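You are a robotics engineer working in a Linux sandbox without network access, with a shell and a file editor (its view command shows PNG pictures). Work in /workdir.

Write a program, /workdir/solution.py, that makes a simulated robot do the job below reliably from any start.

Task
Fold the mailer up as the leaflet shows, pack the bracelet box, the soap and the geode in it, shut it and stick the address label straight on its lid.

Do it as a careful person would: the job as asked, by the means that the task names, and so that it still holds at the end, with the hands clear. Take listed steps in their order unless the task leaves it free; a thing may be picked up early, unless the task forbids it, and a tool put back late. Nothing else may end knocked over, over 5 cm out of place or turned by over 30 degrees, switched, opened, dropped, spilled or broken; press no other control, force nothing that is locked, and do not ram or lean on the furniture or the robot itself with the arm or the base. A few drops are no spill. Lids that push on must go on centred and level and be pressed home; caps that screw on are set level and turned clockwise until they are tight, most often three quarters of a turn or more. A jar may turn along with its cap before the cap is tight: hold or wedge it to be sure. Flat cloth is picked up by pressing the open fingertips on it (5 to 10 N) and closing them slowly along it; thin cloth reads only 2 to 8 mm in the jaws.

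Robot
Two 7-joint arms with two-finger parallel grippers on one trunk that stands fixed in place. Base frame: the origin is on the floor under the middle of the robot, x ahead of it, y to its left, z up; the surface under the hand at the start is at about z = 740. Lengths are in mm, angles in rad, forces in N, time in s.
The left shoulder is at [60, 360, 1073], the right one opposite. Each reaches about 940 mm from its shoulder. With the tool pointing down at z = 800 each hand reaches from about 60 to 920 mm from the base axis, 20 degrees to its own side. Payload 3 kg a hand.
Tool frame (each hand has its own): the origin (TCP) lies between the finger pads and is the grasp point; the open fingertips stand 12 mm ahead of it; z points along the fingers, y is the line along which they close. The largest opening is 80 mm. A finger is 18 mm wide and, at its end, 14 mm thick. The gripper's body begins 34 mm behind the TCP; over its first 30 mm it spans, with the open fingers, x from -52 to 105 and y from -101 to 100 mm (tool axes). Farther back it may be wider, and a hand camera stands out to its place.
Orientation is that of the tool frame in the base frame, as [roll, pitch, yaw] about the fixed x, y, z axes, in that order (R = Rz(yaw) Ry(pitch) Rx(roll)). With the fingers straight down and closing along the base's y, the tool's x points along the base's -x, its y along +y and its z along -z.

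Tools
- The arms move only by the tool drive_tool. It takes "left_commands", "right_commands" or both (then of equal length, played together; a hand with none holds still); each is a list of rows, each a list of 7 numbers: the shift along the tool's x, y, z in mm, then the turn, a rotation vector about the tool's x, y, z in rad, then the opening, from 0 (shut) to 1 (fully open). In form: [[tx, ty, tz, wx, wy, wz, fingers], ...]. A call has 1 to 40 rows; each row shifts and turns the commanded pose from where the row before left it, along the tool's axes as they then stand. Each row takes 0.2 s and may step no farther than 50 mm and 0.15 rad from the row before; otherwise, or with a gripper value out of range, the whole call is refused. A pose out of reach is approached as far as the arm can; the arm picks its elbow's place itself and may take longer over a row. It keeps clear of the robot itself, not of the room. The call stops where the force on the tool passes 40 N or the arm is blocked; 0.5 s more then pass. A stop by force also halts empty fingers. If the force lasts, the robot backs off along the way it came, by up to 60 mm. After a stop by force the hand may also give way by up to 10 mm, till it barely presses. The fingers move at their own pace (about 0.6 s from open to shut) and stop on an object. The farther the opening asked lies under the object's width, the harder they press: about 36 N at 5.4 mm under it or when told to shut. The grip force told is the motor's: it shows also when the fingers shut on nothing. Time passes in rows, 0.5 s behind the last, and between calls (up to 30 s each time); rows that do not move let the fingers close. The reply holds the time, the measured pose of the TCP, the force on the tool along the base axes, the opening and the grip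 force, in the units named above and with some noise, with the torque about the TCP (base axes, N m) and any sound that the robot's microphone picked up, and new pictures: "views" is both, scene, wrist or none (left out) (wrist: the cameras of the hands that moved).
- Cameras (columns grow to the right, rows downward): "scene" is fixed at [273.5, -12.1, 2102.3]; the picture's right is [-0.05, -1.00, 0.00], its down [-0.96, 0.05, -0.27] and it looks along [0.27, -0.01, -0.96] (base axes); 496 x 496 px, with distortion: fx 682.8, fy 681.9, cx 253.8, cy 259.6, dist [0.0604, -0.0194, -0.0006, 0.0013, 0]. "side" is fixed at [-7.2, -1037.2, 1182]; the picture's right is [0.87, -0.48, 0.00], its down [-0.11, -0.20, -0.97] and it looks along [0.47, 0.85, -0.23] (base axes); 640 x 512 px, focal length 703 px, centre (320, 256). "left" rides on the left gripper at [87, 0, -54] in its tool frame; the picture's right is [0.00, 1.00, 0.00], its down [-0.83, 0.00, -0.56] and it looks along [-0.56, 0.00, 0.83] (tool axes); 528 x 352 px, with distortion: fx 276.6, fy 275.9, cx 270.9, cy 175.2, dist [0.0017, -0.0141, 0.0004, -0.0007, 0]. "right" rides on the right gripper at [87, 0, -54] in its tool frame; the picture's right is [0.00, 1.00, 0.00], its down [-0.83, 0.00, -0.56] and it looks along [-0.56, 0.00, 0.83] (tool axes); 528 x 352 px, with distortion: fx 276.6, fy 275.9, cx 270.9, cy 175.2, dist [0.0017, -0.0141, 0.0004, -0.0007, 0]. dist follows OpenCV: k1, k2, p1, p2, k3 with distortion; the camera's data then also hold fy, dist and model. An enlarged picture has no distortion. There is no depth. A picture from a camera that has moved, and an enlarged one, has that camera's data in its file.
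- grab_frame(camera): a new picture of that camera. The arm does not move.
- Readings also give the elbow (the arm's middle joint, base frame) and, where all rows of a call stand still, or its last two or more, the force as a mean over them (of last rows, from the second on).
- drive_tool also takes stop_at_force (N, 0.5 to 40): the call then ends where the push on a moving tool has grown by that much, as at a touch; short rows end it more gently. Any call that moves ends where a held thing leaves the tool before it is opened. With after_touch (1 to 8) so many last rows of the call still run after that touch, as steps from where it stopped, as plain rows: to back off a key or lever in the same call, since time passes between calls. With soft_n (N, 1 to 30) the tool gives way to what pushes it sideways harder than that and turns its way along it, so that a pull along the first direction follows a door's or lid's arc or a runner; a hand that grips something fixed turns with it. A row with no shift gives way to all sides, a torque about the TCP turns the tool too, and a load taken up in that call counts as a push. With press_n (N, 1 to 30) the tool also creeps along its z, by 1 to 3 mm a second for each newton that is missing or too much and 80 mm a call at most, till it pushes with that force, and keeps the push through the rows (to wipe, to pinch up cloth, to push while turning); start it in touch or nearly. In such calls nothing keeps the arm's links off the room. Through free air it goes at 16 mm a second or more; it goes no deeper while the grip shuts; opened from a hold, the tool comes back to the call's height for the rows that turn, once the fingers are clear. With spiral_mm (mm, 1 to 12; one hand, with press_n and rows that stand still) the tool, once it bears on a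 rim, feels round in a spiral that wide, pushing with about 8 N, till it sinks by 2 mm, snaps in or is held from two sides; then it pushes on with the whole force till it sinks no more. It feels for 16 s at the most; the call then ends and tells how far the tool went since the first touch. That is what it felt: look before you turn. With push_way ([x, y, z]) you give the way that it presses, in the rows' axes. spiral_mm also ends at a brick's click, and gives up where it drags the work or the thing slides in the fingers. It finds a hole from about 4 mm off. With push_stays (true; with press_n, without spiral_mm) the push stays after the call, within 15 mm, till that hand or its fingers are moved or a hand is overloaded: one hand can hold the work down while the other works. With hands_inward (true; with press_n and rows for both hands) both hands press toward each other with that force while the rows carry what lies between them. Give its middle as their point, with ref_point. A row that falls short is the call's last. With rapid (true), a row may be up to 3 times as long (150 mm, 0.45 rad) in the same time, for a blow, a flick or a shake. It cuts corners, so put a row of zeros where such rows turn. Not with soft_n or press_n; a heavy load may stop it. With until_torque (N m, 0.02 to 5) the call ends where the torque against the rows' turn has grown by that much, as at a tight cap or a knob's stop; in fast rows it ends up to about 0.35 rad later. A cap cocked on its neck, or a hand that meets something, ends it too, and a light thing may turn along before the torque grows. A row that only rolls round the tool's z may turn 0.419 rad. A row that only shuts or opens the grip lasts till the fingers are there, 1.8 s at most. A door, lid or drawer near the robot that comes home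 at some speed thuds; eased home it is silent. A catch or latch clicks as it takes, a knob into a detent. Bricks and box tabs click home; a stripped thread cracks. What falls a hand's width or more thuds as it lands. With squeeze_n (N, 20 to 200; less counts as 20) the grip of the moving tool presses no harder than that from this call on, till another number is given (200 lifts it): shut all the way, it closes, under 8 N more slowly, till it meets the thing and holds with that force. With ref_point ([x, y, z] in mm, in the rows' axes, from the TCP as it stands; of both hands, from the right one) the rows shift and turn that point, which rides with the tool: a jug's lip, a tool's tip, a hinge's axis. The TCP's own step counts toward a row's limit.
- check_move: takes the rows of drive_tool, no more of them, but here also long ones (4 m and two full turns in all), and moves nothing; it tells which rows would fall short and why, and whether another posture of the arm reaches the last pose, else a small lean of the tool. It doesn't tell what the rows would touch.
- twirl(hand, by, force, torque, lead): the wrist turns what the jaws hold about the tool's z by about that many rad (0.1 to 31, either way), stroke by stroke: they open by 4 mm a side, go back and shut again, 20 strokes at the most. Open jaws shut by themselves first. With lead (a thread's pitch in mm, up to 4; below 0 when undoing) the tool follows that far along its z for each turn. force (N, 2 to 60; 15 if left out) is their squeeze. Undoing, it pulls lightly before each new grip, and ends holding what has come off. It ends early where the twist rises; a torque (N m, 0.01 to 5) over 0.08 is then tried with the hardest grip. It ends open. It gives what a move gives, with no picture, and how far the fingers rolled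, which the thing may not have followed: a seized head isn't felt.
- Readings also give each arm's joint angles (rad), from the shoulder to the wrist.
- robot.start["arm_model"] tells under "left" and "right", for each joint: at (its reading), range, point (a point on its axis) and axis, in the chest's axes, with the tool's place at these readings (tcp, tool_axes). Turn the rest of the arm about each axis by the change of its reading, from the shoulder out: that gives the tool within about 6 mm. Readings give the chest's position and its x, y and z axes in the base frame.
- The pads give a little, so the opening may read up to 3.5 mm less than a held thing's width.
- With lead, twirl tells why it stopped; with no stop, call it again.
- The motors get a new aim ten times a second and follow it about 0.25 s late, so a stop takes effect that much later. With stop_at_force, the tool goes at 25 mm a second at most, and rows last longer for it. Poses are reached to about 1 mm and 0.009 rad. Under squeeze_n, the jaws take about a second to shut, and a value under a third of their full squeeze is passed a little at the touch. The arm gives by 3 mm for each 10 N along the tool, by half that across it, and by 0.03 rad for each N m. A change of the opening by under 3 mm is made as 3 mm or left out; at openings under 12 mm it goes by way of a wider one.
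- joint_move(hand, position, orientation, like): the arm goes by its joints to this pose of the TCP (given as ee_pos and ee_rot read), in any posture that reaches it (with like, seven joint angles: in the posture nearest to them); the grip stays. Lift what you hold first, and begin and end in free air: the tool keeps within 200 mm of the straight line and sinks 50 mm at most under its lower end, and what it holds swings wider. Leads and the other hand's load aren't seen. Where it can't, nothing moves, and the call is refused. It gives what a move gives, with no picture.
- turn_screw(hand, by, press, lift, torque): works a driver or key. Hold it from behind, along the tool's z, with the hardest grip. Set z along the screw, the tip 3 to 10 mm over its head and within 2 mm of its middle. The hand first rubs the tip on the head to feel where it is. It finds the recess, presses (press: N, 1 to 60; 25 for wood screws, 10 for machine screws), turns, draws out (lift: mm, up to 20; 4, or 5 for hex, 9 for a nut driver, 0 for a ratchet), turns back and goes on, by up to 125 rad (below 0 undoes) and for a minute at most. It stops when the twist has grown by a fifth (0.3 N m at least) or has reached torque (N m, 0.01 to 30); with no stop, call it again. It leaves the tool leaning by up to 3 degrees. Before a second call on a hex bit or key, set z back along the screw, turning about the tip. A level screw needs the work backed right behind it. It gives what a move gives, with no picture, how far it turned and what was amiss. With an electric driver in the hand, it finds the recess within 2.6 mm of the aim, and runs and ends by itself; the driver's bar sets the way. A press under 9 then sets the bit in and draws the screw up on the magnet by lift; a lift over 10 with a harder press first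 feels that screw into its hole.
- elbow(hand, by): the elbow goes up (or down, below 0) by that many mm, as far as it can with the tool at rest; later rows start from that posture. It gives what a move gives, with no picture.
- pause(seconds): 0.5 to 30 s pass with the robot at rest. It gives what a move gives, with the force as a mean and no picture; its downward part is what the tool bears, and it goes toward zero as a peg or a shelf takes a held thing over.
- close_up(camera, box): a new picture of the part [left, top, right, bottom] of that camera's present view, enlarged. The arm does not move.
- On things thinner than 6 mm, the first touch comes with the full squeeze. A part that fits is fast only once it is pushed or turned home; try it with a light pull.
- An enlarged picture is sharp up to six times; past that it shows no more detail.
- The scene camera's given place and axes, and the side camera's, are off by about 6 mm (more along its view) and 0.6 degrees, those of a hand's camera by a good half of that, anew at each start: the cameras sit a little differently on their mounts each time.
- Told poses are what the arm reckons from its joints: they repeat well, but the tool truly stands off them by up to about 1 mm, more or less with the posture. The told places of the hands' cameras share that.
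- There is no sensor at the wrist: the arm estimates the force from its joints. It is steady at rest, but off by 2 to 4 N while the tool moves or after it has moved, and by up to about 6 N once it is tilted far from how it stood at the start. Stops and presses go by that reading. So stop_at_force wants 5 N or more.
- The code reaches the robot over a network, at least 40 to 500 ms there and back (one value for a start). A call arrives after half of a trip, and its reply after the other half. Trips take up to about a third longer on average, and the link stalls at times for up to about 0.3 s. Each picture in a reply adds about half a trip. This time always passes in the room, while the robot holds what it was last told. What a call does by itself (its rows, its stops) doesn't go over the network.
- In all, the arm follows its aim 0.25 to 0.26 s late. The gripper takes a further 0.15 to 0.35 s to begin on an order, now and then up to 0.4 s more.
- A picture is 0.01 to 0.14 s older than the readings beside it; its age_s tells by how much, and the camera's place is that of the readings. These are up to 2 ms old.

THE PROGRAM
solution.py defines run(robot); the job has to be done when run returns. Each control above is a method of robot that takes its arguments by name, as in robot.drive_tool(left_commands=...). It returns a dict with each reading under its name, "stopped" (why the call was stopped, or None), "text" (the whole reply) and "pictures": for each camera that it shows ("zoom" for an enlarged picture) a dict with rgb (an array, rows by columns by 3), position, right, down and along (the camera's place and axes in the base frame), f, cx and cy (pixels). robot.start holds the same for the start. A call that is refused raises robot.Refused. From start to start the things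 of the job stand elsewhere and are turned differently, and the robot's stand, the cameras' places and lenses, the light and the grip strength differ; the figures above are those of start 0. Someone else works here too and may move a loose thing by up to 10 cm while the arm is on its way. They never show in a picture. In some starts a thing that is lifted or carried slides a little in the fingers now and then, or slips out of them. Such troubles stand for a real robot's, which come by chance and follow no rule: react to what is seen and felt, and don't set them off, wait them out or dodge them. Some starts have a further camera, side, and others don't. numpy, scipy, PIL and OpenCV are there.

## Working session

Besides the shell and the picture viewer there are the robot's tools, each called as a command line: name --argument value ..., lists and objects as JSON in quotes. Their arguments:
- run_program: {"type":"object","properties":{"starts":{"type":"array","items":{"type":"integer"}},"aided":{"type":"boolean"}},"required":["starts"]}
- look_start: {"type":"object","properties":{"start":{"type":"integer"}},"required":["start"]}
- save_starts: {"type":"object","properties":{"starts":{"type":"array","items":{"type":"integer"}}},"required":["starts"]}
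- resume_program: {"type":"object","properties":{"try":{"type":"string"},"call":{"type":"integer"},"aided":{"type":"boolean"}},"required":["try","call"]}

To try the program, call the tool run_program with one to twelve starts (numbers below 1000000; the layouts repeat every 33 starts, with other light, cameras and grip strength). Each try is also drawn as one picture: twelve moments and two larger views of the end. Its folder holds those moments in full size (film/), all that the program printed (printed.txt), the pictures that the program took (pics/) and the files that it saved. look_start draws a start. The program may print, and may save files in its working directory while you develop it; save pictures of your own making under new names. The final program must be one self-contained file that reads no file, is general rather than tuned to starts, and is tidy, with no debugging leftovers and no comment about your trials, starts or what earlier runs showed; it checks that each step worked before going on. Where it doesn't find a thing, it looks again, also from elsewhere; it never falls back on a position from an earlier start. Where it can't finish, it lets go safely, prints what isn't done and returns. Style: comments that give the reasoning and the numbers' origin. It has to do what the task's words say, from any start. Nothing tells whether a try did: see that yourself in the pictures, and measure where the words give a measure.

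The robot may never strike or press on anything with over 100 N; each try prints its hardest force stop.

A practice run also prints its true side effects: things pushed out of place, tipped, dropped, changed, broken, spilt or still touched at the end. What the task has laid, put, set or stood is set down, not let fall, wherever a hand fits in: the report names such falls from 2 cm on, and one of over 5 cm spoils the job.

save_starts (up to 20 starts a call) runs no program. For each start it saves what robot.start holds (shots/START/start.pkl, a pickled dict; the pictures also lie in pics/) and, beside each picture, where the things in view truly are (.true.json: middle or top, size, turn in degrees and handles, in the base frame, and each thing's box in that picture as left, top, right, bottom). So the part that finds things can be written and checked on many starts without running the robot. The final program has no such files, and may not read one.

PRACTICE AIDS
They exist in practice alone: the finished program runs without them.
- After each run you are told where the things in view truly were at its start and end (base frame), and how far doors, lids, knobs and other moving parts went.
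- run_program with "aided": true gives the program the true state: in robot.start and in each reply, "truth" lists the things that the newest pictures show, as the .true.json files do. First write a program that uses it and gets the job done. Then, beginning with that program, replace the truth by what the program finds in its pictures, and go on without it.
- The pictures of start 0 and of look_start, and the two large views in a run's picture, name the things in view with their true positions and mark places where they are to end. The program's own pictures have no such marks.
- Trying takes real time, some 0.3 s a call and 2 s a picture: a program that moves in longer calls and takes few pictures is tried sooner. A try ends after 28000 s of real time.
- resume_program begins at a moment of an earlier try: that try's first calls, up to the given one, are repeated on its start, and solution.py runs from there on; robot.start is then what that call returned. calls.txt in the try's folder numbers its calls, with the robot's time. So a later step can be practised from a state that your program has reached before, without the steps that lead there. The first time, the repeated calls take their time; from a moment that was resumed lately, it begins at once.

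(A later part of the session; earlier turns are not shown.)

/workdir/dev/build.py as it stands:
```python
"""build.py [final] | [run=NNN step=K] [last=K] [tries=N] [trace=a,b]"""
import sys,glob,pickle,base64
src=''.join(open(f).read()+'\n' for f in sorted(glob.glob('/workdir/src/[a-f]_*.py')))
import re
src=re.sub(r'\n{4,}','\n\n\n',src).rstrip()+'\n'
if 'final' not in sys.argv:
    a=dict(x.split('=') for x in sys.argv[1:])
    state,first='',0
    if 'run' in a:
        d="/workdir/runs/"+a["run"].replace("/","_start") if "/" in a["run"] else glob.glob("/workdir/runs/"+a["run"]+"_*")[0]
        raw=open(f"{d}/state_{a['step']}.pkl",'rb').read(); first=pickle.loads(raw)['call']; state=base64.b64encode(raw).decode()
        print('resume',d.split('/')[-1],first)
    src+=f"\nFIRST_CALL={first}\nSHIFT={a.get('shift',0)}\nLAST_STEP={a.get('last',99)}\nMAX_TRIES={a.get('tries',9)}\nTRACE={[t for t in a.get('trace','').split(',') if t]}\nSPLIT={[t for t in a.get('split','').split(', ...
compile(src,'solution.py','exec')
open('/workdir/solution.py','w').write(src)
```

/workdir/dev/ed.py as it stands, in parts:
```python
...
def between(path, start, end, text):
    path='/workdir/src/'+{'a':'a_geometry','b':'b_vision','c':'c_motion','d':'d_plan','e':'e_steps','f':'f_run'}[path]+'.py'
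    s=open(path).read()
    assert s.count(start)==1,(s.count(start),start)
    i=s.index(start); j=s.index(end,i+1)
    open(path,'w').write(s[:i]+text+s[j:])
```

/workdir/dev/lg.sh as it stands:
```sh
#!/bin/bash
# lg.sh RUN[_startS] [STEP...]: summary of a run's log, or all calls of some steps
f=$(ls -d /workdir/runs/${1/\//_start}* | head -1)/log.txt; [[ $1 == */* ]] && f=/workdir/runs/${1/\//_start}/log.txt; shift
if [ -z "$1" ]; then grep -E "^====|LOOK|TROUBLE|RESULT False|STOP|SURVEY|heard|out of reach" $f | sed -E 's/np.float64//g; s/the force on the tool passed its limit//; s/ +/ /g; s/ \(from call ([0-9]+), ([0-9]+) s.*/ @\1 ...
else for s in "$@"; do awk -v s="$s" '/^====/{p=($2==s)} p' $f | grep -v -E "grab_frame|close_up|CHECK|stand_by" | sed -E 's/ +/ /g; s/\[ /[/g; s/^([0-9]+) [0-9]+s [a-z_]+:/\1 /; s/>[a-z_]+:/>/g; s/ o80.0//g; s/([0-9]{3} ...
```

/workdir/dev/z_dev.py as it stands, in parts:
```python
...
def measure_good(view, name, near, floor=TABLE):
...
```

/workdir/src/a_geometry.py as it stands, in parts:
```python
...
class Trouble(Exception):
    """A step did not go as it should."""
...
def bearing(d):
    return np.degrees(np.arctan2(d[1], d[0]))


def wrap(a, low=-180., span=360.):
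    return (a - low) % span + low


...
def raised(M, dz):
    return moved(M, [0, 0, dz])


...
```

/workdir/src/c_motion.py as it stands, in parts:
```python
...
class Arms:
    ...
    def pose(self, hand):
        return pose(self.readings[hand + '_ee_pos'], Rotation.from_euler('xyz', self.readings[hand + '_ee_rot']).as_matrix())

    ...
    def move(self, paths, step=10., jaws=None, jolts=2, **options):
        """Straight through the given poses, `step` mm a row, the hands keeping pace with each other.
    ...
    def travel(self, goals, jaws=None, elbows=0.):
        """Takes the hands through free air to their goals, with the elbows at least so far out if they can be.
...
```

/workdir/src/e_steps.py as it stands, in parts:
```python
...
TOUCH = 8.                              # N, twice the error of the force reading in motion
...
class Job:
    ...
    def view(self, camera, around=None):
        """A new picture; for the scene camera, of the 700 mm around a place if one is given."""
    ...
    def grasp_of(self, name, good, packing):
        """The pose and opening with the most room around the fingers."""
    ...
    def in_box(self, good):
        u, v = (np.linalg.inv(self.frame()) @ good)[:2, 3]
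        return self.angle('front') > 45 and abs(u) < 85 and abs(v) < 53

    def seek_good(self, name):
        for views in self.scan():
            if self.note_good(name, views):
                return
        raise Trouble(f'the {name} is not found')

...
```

resume_program --try "105_start45" --call 28 --aided true

```text
start 45: the program ran to its end; ended at 206 s after 95 calls; force stops 0; side effects: none; picture: runs/106_start45/film.png
truly, at the start (base frame, mm): mailer middle [523.0, -6.0, 742.0], turned -117.0 degrees; bracelet box middle [411.0, 269.0, 749.0], turned -81.0 degrees; mailer inside top [526.0, -8.0, 743.0], turned -117.0 degrees; soap middle [521.0, 308.0, 749.0], turned -27.0 degrees; geode middle [655.0, 153.0, 752.0], turned -61.0 degrees; address label middle [597.0, -401.0, 815.0], turned -81.0 degrees; mailer left front ear middle [501.0, 132.0, 742.0], turned to -0.0 degrees (shut 90.0, open 0.0); label feeder middle [656.0, -391.0, 777.0], turned -81.0 degrees; mailer left inner wall middle [607.0, 160.0, 742.0], turned to 0.0 degrees (shut 90.0, open 0.0); mailer left wall top middle [592.0, 132.0, 742.0], turned to -0.0 degrees (shut 90.0, open 0.0); mailer right lid wing middle [623.0, -173.0, 741.0], turned to 0.0 degrees (shut 90.0, open 0.0); mailer left outer wall middle [578.0, 103.0, 742.0], turned to -0.0 degrees (shut 90.0, open 0.0); mailer right back ear middle [544.0, -144.0, 741.0], turned to 0.0 degrees (shut 90.0, open 0.0); mailer front wall middle [449.0, 31.0, 742.0], turned to -0.0 degrees (shut 90.0, open 0.0); mailer lid middle [669.0, -80.0, 741.0], turned to -0.0 degrees (shut 90.0, open 0.0); red candle middle [519.0, 554.0, 774.0], turned -90.0 degrees
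truly, at the end (base frame, mm): mailer middle [523.0, -6.0, 742.0], turned -117.0 degrees; bracelet box middle [642.0, 500.0, 749.0], turned -90.0 degrees; mailer inside top [526.0, -8.0, 743.0], turned -117.0 degrees; soap middle [631.0, 372.0, 749.0], turned 180.0 degrees; geode middle [745.0, 305.0, 749.0], turned 171.0 degrees; address label middle [597.0, -401.0, 815.0], turned -81.0 degrees; mailer right back ear middle [544.0, -145.0, 742.0], turned to 0.0 degrees (shut 90.0, open 0.0); mailer left front ear middle [501.0, 132.0, 742.0], turned to -0.0 degrees (shut 90.0, open 0.0); mailer left inner wall middle [607.0, 160.0, 742.0], turned to 0.0 degrees (shut 90.0, open 0.0); mailer left wall top middle [593.0, 132.0, 742.0], turned to -0.0 degrees (shut 90.0, open 0.0); mailer right wall top middle [452.0, -144.0, 742.0], turned to -0.0 degrees (shut 90.0, open 0.0); mailer right lid wing middle [623.0, -173.0, 742.0], turned to 0.0 degrees (shut 90.0, open 0.0); mailer left outer wall middle [578.0, 103.0, 742.0], turned to 0.0 degrees (shut 90.0, open 0.0); mailer right inner wall middle [438.0, -173.0, 742.0], turned to -0.0 degrees (shut 90.0, open 0.0); mailer right outer wall middle [467.0, -116.0, 742.0], turned to -0.0 degrees (shut 90.0, open 0.0); mailer back wall middle [597.0, -44.0, 741.0], turned to 0.0 degrees (shut 90.0, open 0.0)
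truly, parts that move: mailer left front ear turns from 90 (shut) to 0 (open) degrees: -0 at the start, -0 to -0 on the way, -0 at the end; mailer left inner wall turns from 90 (shut) to 0 (open) degrees: 0 at the start, 0 to 0 on the way, 0 at the end; mailer left wall top turns from 90 (shut) to 0 (open) degrees: -0 at the start, -0 to -0 on the way, -0 at the end; mailer right lid wing turns from 90 (shut) to 0 (open) degrees: 0 at the start, 0 to 0 on the way, 0 at the end; mailer left outer wall turns from 90 (shut) to 0 (open) degrees: -0 at the start, -0 to -0 on the way, 0 at the end; mailer right back ear turns from 90 (shut) to 0 (open) degrees: 0 at the start, 0 to 0 on the way, 0 at the end; mailer front wall turns from 90 (shut) to 0 (open) degrees: -0 at the start, -0 to -0 on the way, -0 at the end; mailer lid turns from 90 (shut) to 0 (open) degrees: -0 at the start, -0 to -0 on the way, -0 at the end
hover bracelet box [522. 309.] true [411.0, 269.0, 749.0] -81.0 seen None
hover soap [522. 309.] true [521.0, 308.0, 749.0] -27.0 seen (array([521.7, 308.9]), -27)
hover bracelet box [413. 269.] true [435.0, 354.0, 749.0] -81.0 seen None
clear the ground: stopped in row 8 (left hand): the force on the tool changed by as much as was asked; the commanded pose now lies on the row's line, as far along as the tool got
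hover bracelet box [439. 356.] true [435.0, 355.0, 749.0] -81.0 seen (array([439. , 356.3]), -81)
hover geode [657. 154.] true [655.0, 153.0, 752.0] -61.0 seen (array([658.9, 155.4]), -50)
clear the ground: the thing slipped out of the fingers
hover geode [716. 248.] true [715.0, 248.0, 749.0] -145.0 seen (array([716., 248.]), 44)
```

```bash
cd /workdir && cat > /tmp/e.py <<'EOF'
exec(open('/workdir/dev/ed.py').read())
between('e',"    def take(self, name, packing):","        arms.move({'left': grasp}, 5, stop_at_force=TOUCH)",'''    def sight(self, name, packing):
        """Follows a good with the left hand till its camera has it straight below, and gives the good's pose."""
        room = self.room
        if name not in room.goods:
            self.seek_good(name)
        for height in (120, 120, 150, 100, 170):
            thought = room.goods[name]
            self.arms.travel({'left': raised(self.grasp_of(name, thought, packing)[0], height + 60 * self.in_box(thought))}, {'left': 80.})
            good = measure_good(self.view('left'), name, thought[:2, 3])
            if good is None:
                self.seek_good(name)
                continue
            room.goods[name] = good
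            if np.linalg.norm(good[:2, 3] - thought[:2, 3]) < 15 and abs(wrap(bearing(good[:, 0]) - bearing(thought[:, 0]), -90, 180)) < 35:
                return good
        raise Trouble(f'the {name} is not seen well enough to be taken')

    def take(self, name, packing):
        """Picks a good up with the left hand. It may be moved meanwhile, so the last look is from just over it."""
        room, arms = self.room, self.arms
        for _ in range(2):
            good = self.sight(name, packing)
            grasp, opening = self.grasp_of(name, good, packing)
            del room.goods[name]
            arms.travel({'left': raised(grasp, 70 if self.in_box(good) else 35)}, {'left': opening})
            last = measure_good(self.view('left'), name, good[:2, 3])
            if last is not None and np.linalg.norm(last[:2, 3] - good[:2, 3]) < 10:
                break
            room.goods[name] = good
        room.goods.pop(name, None)
''')
EOF
python3 /tmp/e.py && cat dev/ed.py && sed -n '/    def take(self/,/    def put/p' src/e_steps.py && python3 dev/build.py run=105/45 step=1 last=1
```

```text
def sub(path, *pairs):
    path='/workdir/src/'+{'a':'a_geometry','b':'b_vision','c':'c_motion','d':'d_plan','e':'e_steps','f':'f_run'}[path]+'.py' if len(path)==1 else path
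    s=open(path).read()
    for a,b in pairs:
        assert s.count(a)==1,(s.count(a),a)
        s=s.replace(a,b)
    open(path,'w').write(s)
def between(path, start, end, text):
    path='/workdir/src/'+{'a':'a_geometry','b':'b_vision','c':'c_motion','d':'d_plan','e':'e_steps','f':'f_run'}[path]+'.py'
    s=open(path).read()
    assert s.count(start)==1,(s.count(start),start)
    i=s.index(start); j=s.index(end,i+1)
    open(path,'w').write(s[:i]+text+s[j:])
    def take(self, name, packing):
        """Picks a good up with the left hand. It may be moved meanwhile, so the last look is from just over it."""
        room, arms = self.room, self.arms
        for _ in range(2):
            good = self.sight(name, packing)
            grasp, opening = self.grasp_of(name, good, packing)
            del room.goods[name]
            arms.travel({'left': raised(grasp, 70 if self.in_box(good) else 35)}, {'left': opening})
            last = measure_good(self.view('left'), name, good[:2, 3])
            if last is not None and np.linalg.norm(last[:2, 3] - good[:2, 3]) < 10:
                break
            room.goods[name] = good
        room.goods.pop(name, None)
        arms.move({'left': grasp}, 5, stop_at_force=TOUCH)
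        arms.grip('left', 0., squeeze_n=GOODS_GRIP)
        if not GOODS[name][0] - 8 < arms.opening('left') < GOODS[name][1] + 8:
            arms.grip('left', opening)
            raise Trouble(f'the {name} is not in the jaws')
        held = np.linalg.inv(grasp) @ good
        self.carried = name, held
        arms.load['left'] = np.c_[apply(held, [[0, s * (GOODS[name][1] / 2 - 22), 14] for s in SIDE]), [28, 28]]
        arms.move({'left': raised(grasp, 75 if self.in_box(good) else 50)})

    def put(self, path, early):
resume 105_start45 28
```

```bash
cd /workdir && ls && wc -l src/*.py solution.py
```

```text
dev
pics
runs
shots
solution.py
src
start0
   201 src/a_geometry.py
   353 src/b_vision.py
   452 src/c_motion.py
   266 src/d_plan.py
   886 src/e_steps.py
    10 src/f_run.py
  2377 solution.py
  4545 total
```

resume_program --try "105_start45" --call 28 --aided true

```text
start 45: the program ran to its end; ended at 188 s after 87 calls; force stops 0; side effects: none; picture: runs/107_start45/film.png
truly, at the start (base frame, mm): mailer middle [523.0, -6.0, 742.0], turned -117.0 degrees; bracelet box middle [411.0, 269.0, 749.0], turned -81.0 degrees; mailer inside top [526.0, -8.0, 743.0], turned -117.0 degrees; soap middle [521.0, 308.0, 749.0], turned -27.0 degrees; geode middle [655.0, 153.0, 752.0], turned -61.0 degrees; address label middle [597.0, -401.0, 815.0], turned -81.0 degrees; mailer left front ear middle [501.0, 132.0, 742.0], turned to -0.0 degrees (shut 90.0, open 0.0); label feeder middle [656.0, -391.0, 777.0], turned -81.0 degrees; mailer left inner wall middle [607.0, 160.0, 742.0], turned to 0.0 degrees (shut 90.0, open 0.0); mailer left wall top middle [592.0, 132.0, 742.0], turned to -0.0 degrees (shut 90.0, open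 0.0); mailer right lid wing middle [623.0, -173.0, 741.0], turned to 0.0 degrees (shut 90.0, open 0.0); mailer left outer wall middle [578.0, 103.0, 742.0], turned to -0.0 degrees (shut 90.0, open 0.0); mailer right back ear middle [544.0, -144.0, 741.0], turned to 0.0 degrees (shut 90.0, open 0.0); mailer front wall middle [449.0, 31.0, 742.0], turned to -0.0 degrees (shut 90.0, open 0.0); mailer lid middle [669.0, -80.0, 741.0], turned to -0.0 degrees (shut 90.0, open 0.0); red candle middle [519.0, 554.0, 774.0], turned -90.0 degrees
truly, at the end (base frame, mm): mailer middle [523.0, -6.0, 742.0], turned -117.0 degrees; bracelet box middle [642.0, 499.0, 749.0], turned -90.0 degrees; mailer inside top [526.0, -8.0, 743.0], turned -117.0 degrees; soap middle [630.0, 371.0, 749.0], turned -179.0 degrees; geode middle [735.0, 310.0, 749.0], turned 173.0 degrees; address label middle [597.0, -401.0, 815.0], turned -81.0 degrees; mailer left front ear middle [501.0, 132.0, 742.0], turned to -0.0 degrees (shut 90.0, open 0.0); mailer right back ear middle [544.0, -145.0, 742.0], turned to 0.0 degrees (shut 90.0, open 0.0); mailer left inner wall middle [607.0, 160.0, 742.0], turned to 0.0 degrees (shut 90.0, open 0.0); mailer left wall top middle [593.0, 132.0, 742.0], turned to -0.0 degrees (shut 90.0, open 0.0); mailer left outer wall middle [578.0, 103.0, 742.0], turned to 0.0 degrees (shut 90.0, open 0.0); mailer right wall top middle [452.0, -144.0, 742.0], turned to -0.0 degrees (shut 90.0, open 0.0); mailer right lid wing middle [623.0, -173.0, 742.0], turned to 0.0 degrees (shut 90.0, open 0.0); mailer right inner wall middle [438.0, -173.0, 742.0], turned to -0.0 degrees (shut 90.0, open 0.0); mailer right outer wall middle [467.0, -116.0, 742.0], turned to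 0.0 degrees (shut 90.0, open 0.0); mailer back wall middle [597.0, -44.0, 741.0], turned to 0.0 degrees (shut 90.0, open 0.0)
truly, parts that move: mailer left front ear turns from 90 (shut) to 0 (open) degrees: -0 at the start, -0 to -0 on the way, -0 at the end; mailer left inner wall turns from 90 (shut) to 0 (open) degrees: 0 at the start, 0 to 0 on the way, 0 at the end; mailer left wall top turns from 90 (shut) to 0 (open) degrees: -0 at the start, -0 to -0 on the way, -0 at the end; mailer right lid wing turns from 90 (shut) to 0 (open) degrees: 0 at the start, 0 to 0 on the way, 0 at the end; mailer left outer wall turns from 90 (shut) to 0 (open) degrees: -0 at the start, -0 to -0 on the way, 0 at the end; mailer right back ear turns from 90 (shut) to 0 (open) degrees: 0 at the start, 0 to 0 on the way, 0 at the end; mailer front wall turns from 90 (shut) to 0 (open) degrees: -0 at the start, -0 to -0 on the way, -0 at the end; mailer lid turns from 90 (shut) to 0 (open) degrees: -0 at the start, -0 to -0 on the way, 0 at the end
clear the ground: the thing slipped out of the fingers
115 calls, 186 s, real 142 s
```

```bash
cd /workdir && W=170 dev/lg.sh 107/45 1 | head -60
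```

```text
==== 1 clear the ground (from call 30, 33 s, real 0 s)
32 1519>1461>1447 travel 21 |l [519 306 881.6] F[0 0 0] e4
 GOOD soap (array([521.3, 309.7]), -28) ([521.0, 308.0, 749.0], -27.0, 0)
35 1519>1464 travel 5 |l [520 309 795.9] F[0 -2 0] o66.1
 GOOD soap (array([521.5, 308.6]), -27) ([521.0, 308.0, 749.0], -27.0, 0)
37 1519>1470 move 7 |l [521 309 761 ] F[1 -3 0] o66.1 e13
38 1519>1471 grip 1 |l [521 309 761.2] F[1 -2 1] o43.5
39 1519>1478 move 5 |l [521 309 810.6] F[0 -1 -2] o43.5
41 1520>1505 travel 40 |l [592 348 802.3] F[0 -1 0] o43.5 e57
42 1520>1505 travel 21 |l [630 369 798.4] F[-1 0 -1] o43.5 e91
43 1520>1506>1488 move 8 |l [629 370 761.8] F[1 0 -1] o43.5 e92
44 1520>1506>1493 grip 1 |l [630 370 762.1] F[1 0 -1] o51.6
45 1520>1506>1494 move 4 |l [629 370 798.7] F[2 0 -1] o51.6
47 1519>1461>1447 travel 24 |l [409 266 881.1] F[1 0 -2] e-36f
 GOOD bracelet box (array([413.6, 269.6]), -81) ([411.0, 269.0, 749.0], -81.0, 0)
50 1519>1464 travel 5 |l [413 269 795.6] F[1 -1 0]
 GOOD bracelet box None ([435.0, 354.0, 749.0], -81.0, 0)
53 1519>1461>1447 travel 7 |l [413 270 881.8] F[0 -1 -1] e-47f
 GOOD bracelet box (array([437.8, 355.6]), -80) ([435.0, 354.0, 749.0], -81.0, 0)
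56 1519>1461>1447 travel 4 |l [438 355 880.7] F[0 -1 0]
 GOOD bracelet box (array([438.3, 355 ]), -81) ([435.0, 354.0, 749.0], -81.0, 0)
59 1519>1464 travel 5 |l [438 355 795.3] F[1 0 0]
 GOOD bracelet box (array([438.8, 355.5]), -81) ([435.0, 354.0, 749.0], -81.0, 0)
61 1519>1470 move 7 |l [438 355 761.1] F[0 -2 0] e54
62 1519>1471 grip 1 |l [438 355 761.2] F[0 -2 0] o54.5
63 1519>1478 move 5 |l [438 355 811.3] F[1 0 -2] o54.5
65 1520>1505 travel 38 |l [644 500 800.8] F[1 -1 -2] o54.5 e73
66 1520>1506>1488 move 8 |l [644 499 762.6] F[-1 0 -1] o54.5 e73
67 1520>1506>1493 grip 1 |l [644 499 762.3] F[-1 0 0] o62.3
68 1520>1506>1494 move 4 |l [644 499 800.9] F[0 0 0] o62.3
70 1519>1461>1447 travel 19 |l [653 153 882.2] F[0 0 -1] e64
 GOOD geode (array([658.3, 154.6]), -54) ([655.0, 153.0, 752.0], -61.0, 0)
73 1519>1464 travel 5 |l [658 155 796.3] F[1 -1 0] o69.0
 GOOD geode (array([658.8, 155.6]), -48) ([655.0, 153.0, 752.0], -61.0, 0)
75 1519>1470 move 8 |l [658 154 761.2] F[0 0 0] o69.0 e66
76 1519>1471 grip 1 |l [658 154 761.3] F[1 0 0] o47.0
77 1519>1478 move 5 |l [657 154 810.8] F[0 -1 -2] o47.0
79 1520>1505 travel 40 |l [709 259 804.3] F[0 -2 -1] o39.1 e102 STOP stopped in row 35 (left hand): the held thing left the tool; the commanded pose is now the
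 TROUBLE the thing slipped out of the fingers
80 2135 withdraw pause |l [709 259 804.4] F[-1 -2 -1] o0.3 e102 |r [530 -193 1048.9] F[0 2 0] e10f
81 2135 withdraw 11 |l [709 259 859.1] F[1 0 -2] o0.3 e99
 LOOK x=523 y=-6 yaw=-117 [0.1s 1.00]
92 1515>1435>1367 travel 12 |l [429 330 1072.2] F[1 -1 -1] o79.8 e-5f |r [429 -330 1072.3] F[-1 0 0] e9f
 GOOD geode None ([710.0, 256.0, 749.0], -142.0, 0)
97 1519>1461>1447 travel 11 |l [710 259 880.6] F[0 1 0] o79.8 e9
 GOOD geode (array([710.1, 255.5]), 44) ([710.0, 256.0, 749.0], -142.0, 0)
100 1519>1464 travel 5 |l [710 256 795.8] F[0 1 -1] o71.9
 GOOD geode (array([709.9, 255.7]), 46) ([710.0, 256.0, 749.0], -142.0, 0)
102 1519>1470 move 7 |l [710 255 760.7] F[0 1 0] o71.9 e11
103 1519>1471 grip 1 |l [710 255 760.9] F[0 1 -1] o47.0
104 1519>1478 move 5 |l [710 255 810.8] F[0 0 -2] o47.0
106 1520>1505 travel 18 |l [735 310 800.1] F[0 -1 -2] o47.0 e33
107 1520>1506>1488 move 8 |l [734 309 761.9] F[1 0 0] o47.0 e36
108 1520>1506>1493 grip 1 |l [734 309 761.6] F[0 0 1] o54.8
109 1520>1506>1494 move 4 |l [734 309 799.6] F[1 -2 -2] o54.8
 LOOK x=523 y=-6 yaw=-117 [0.2s 1.00]
 RESULT True
```

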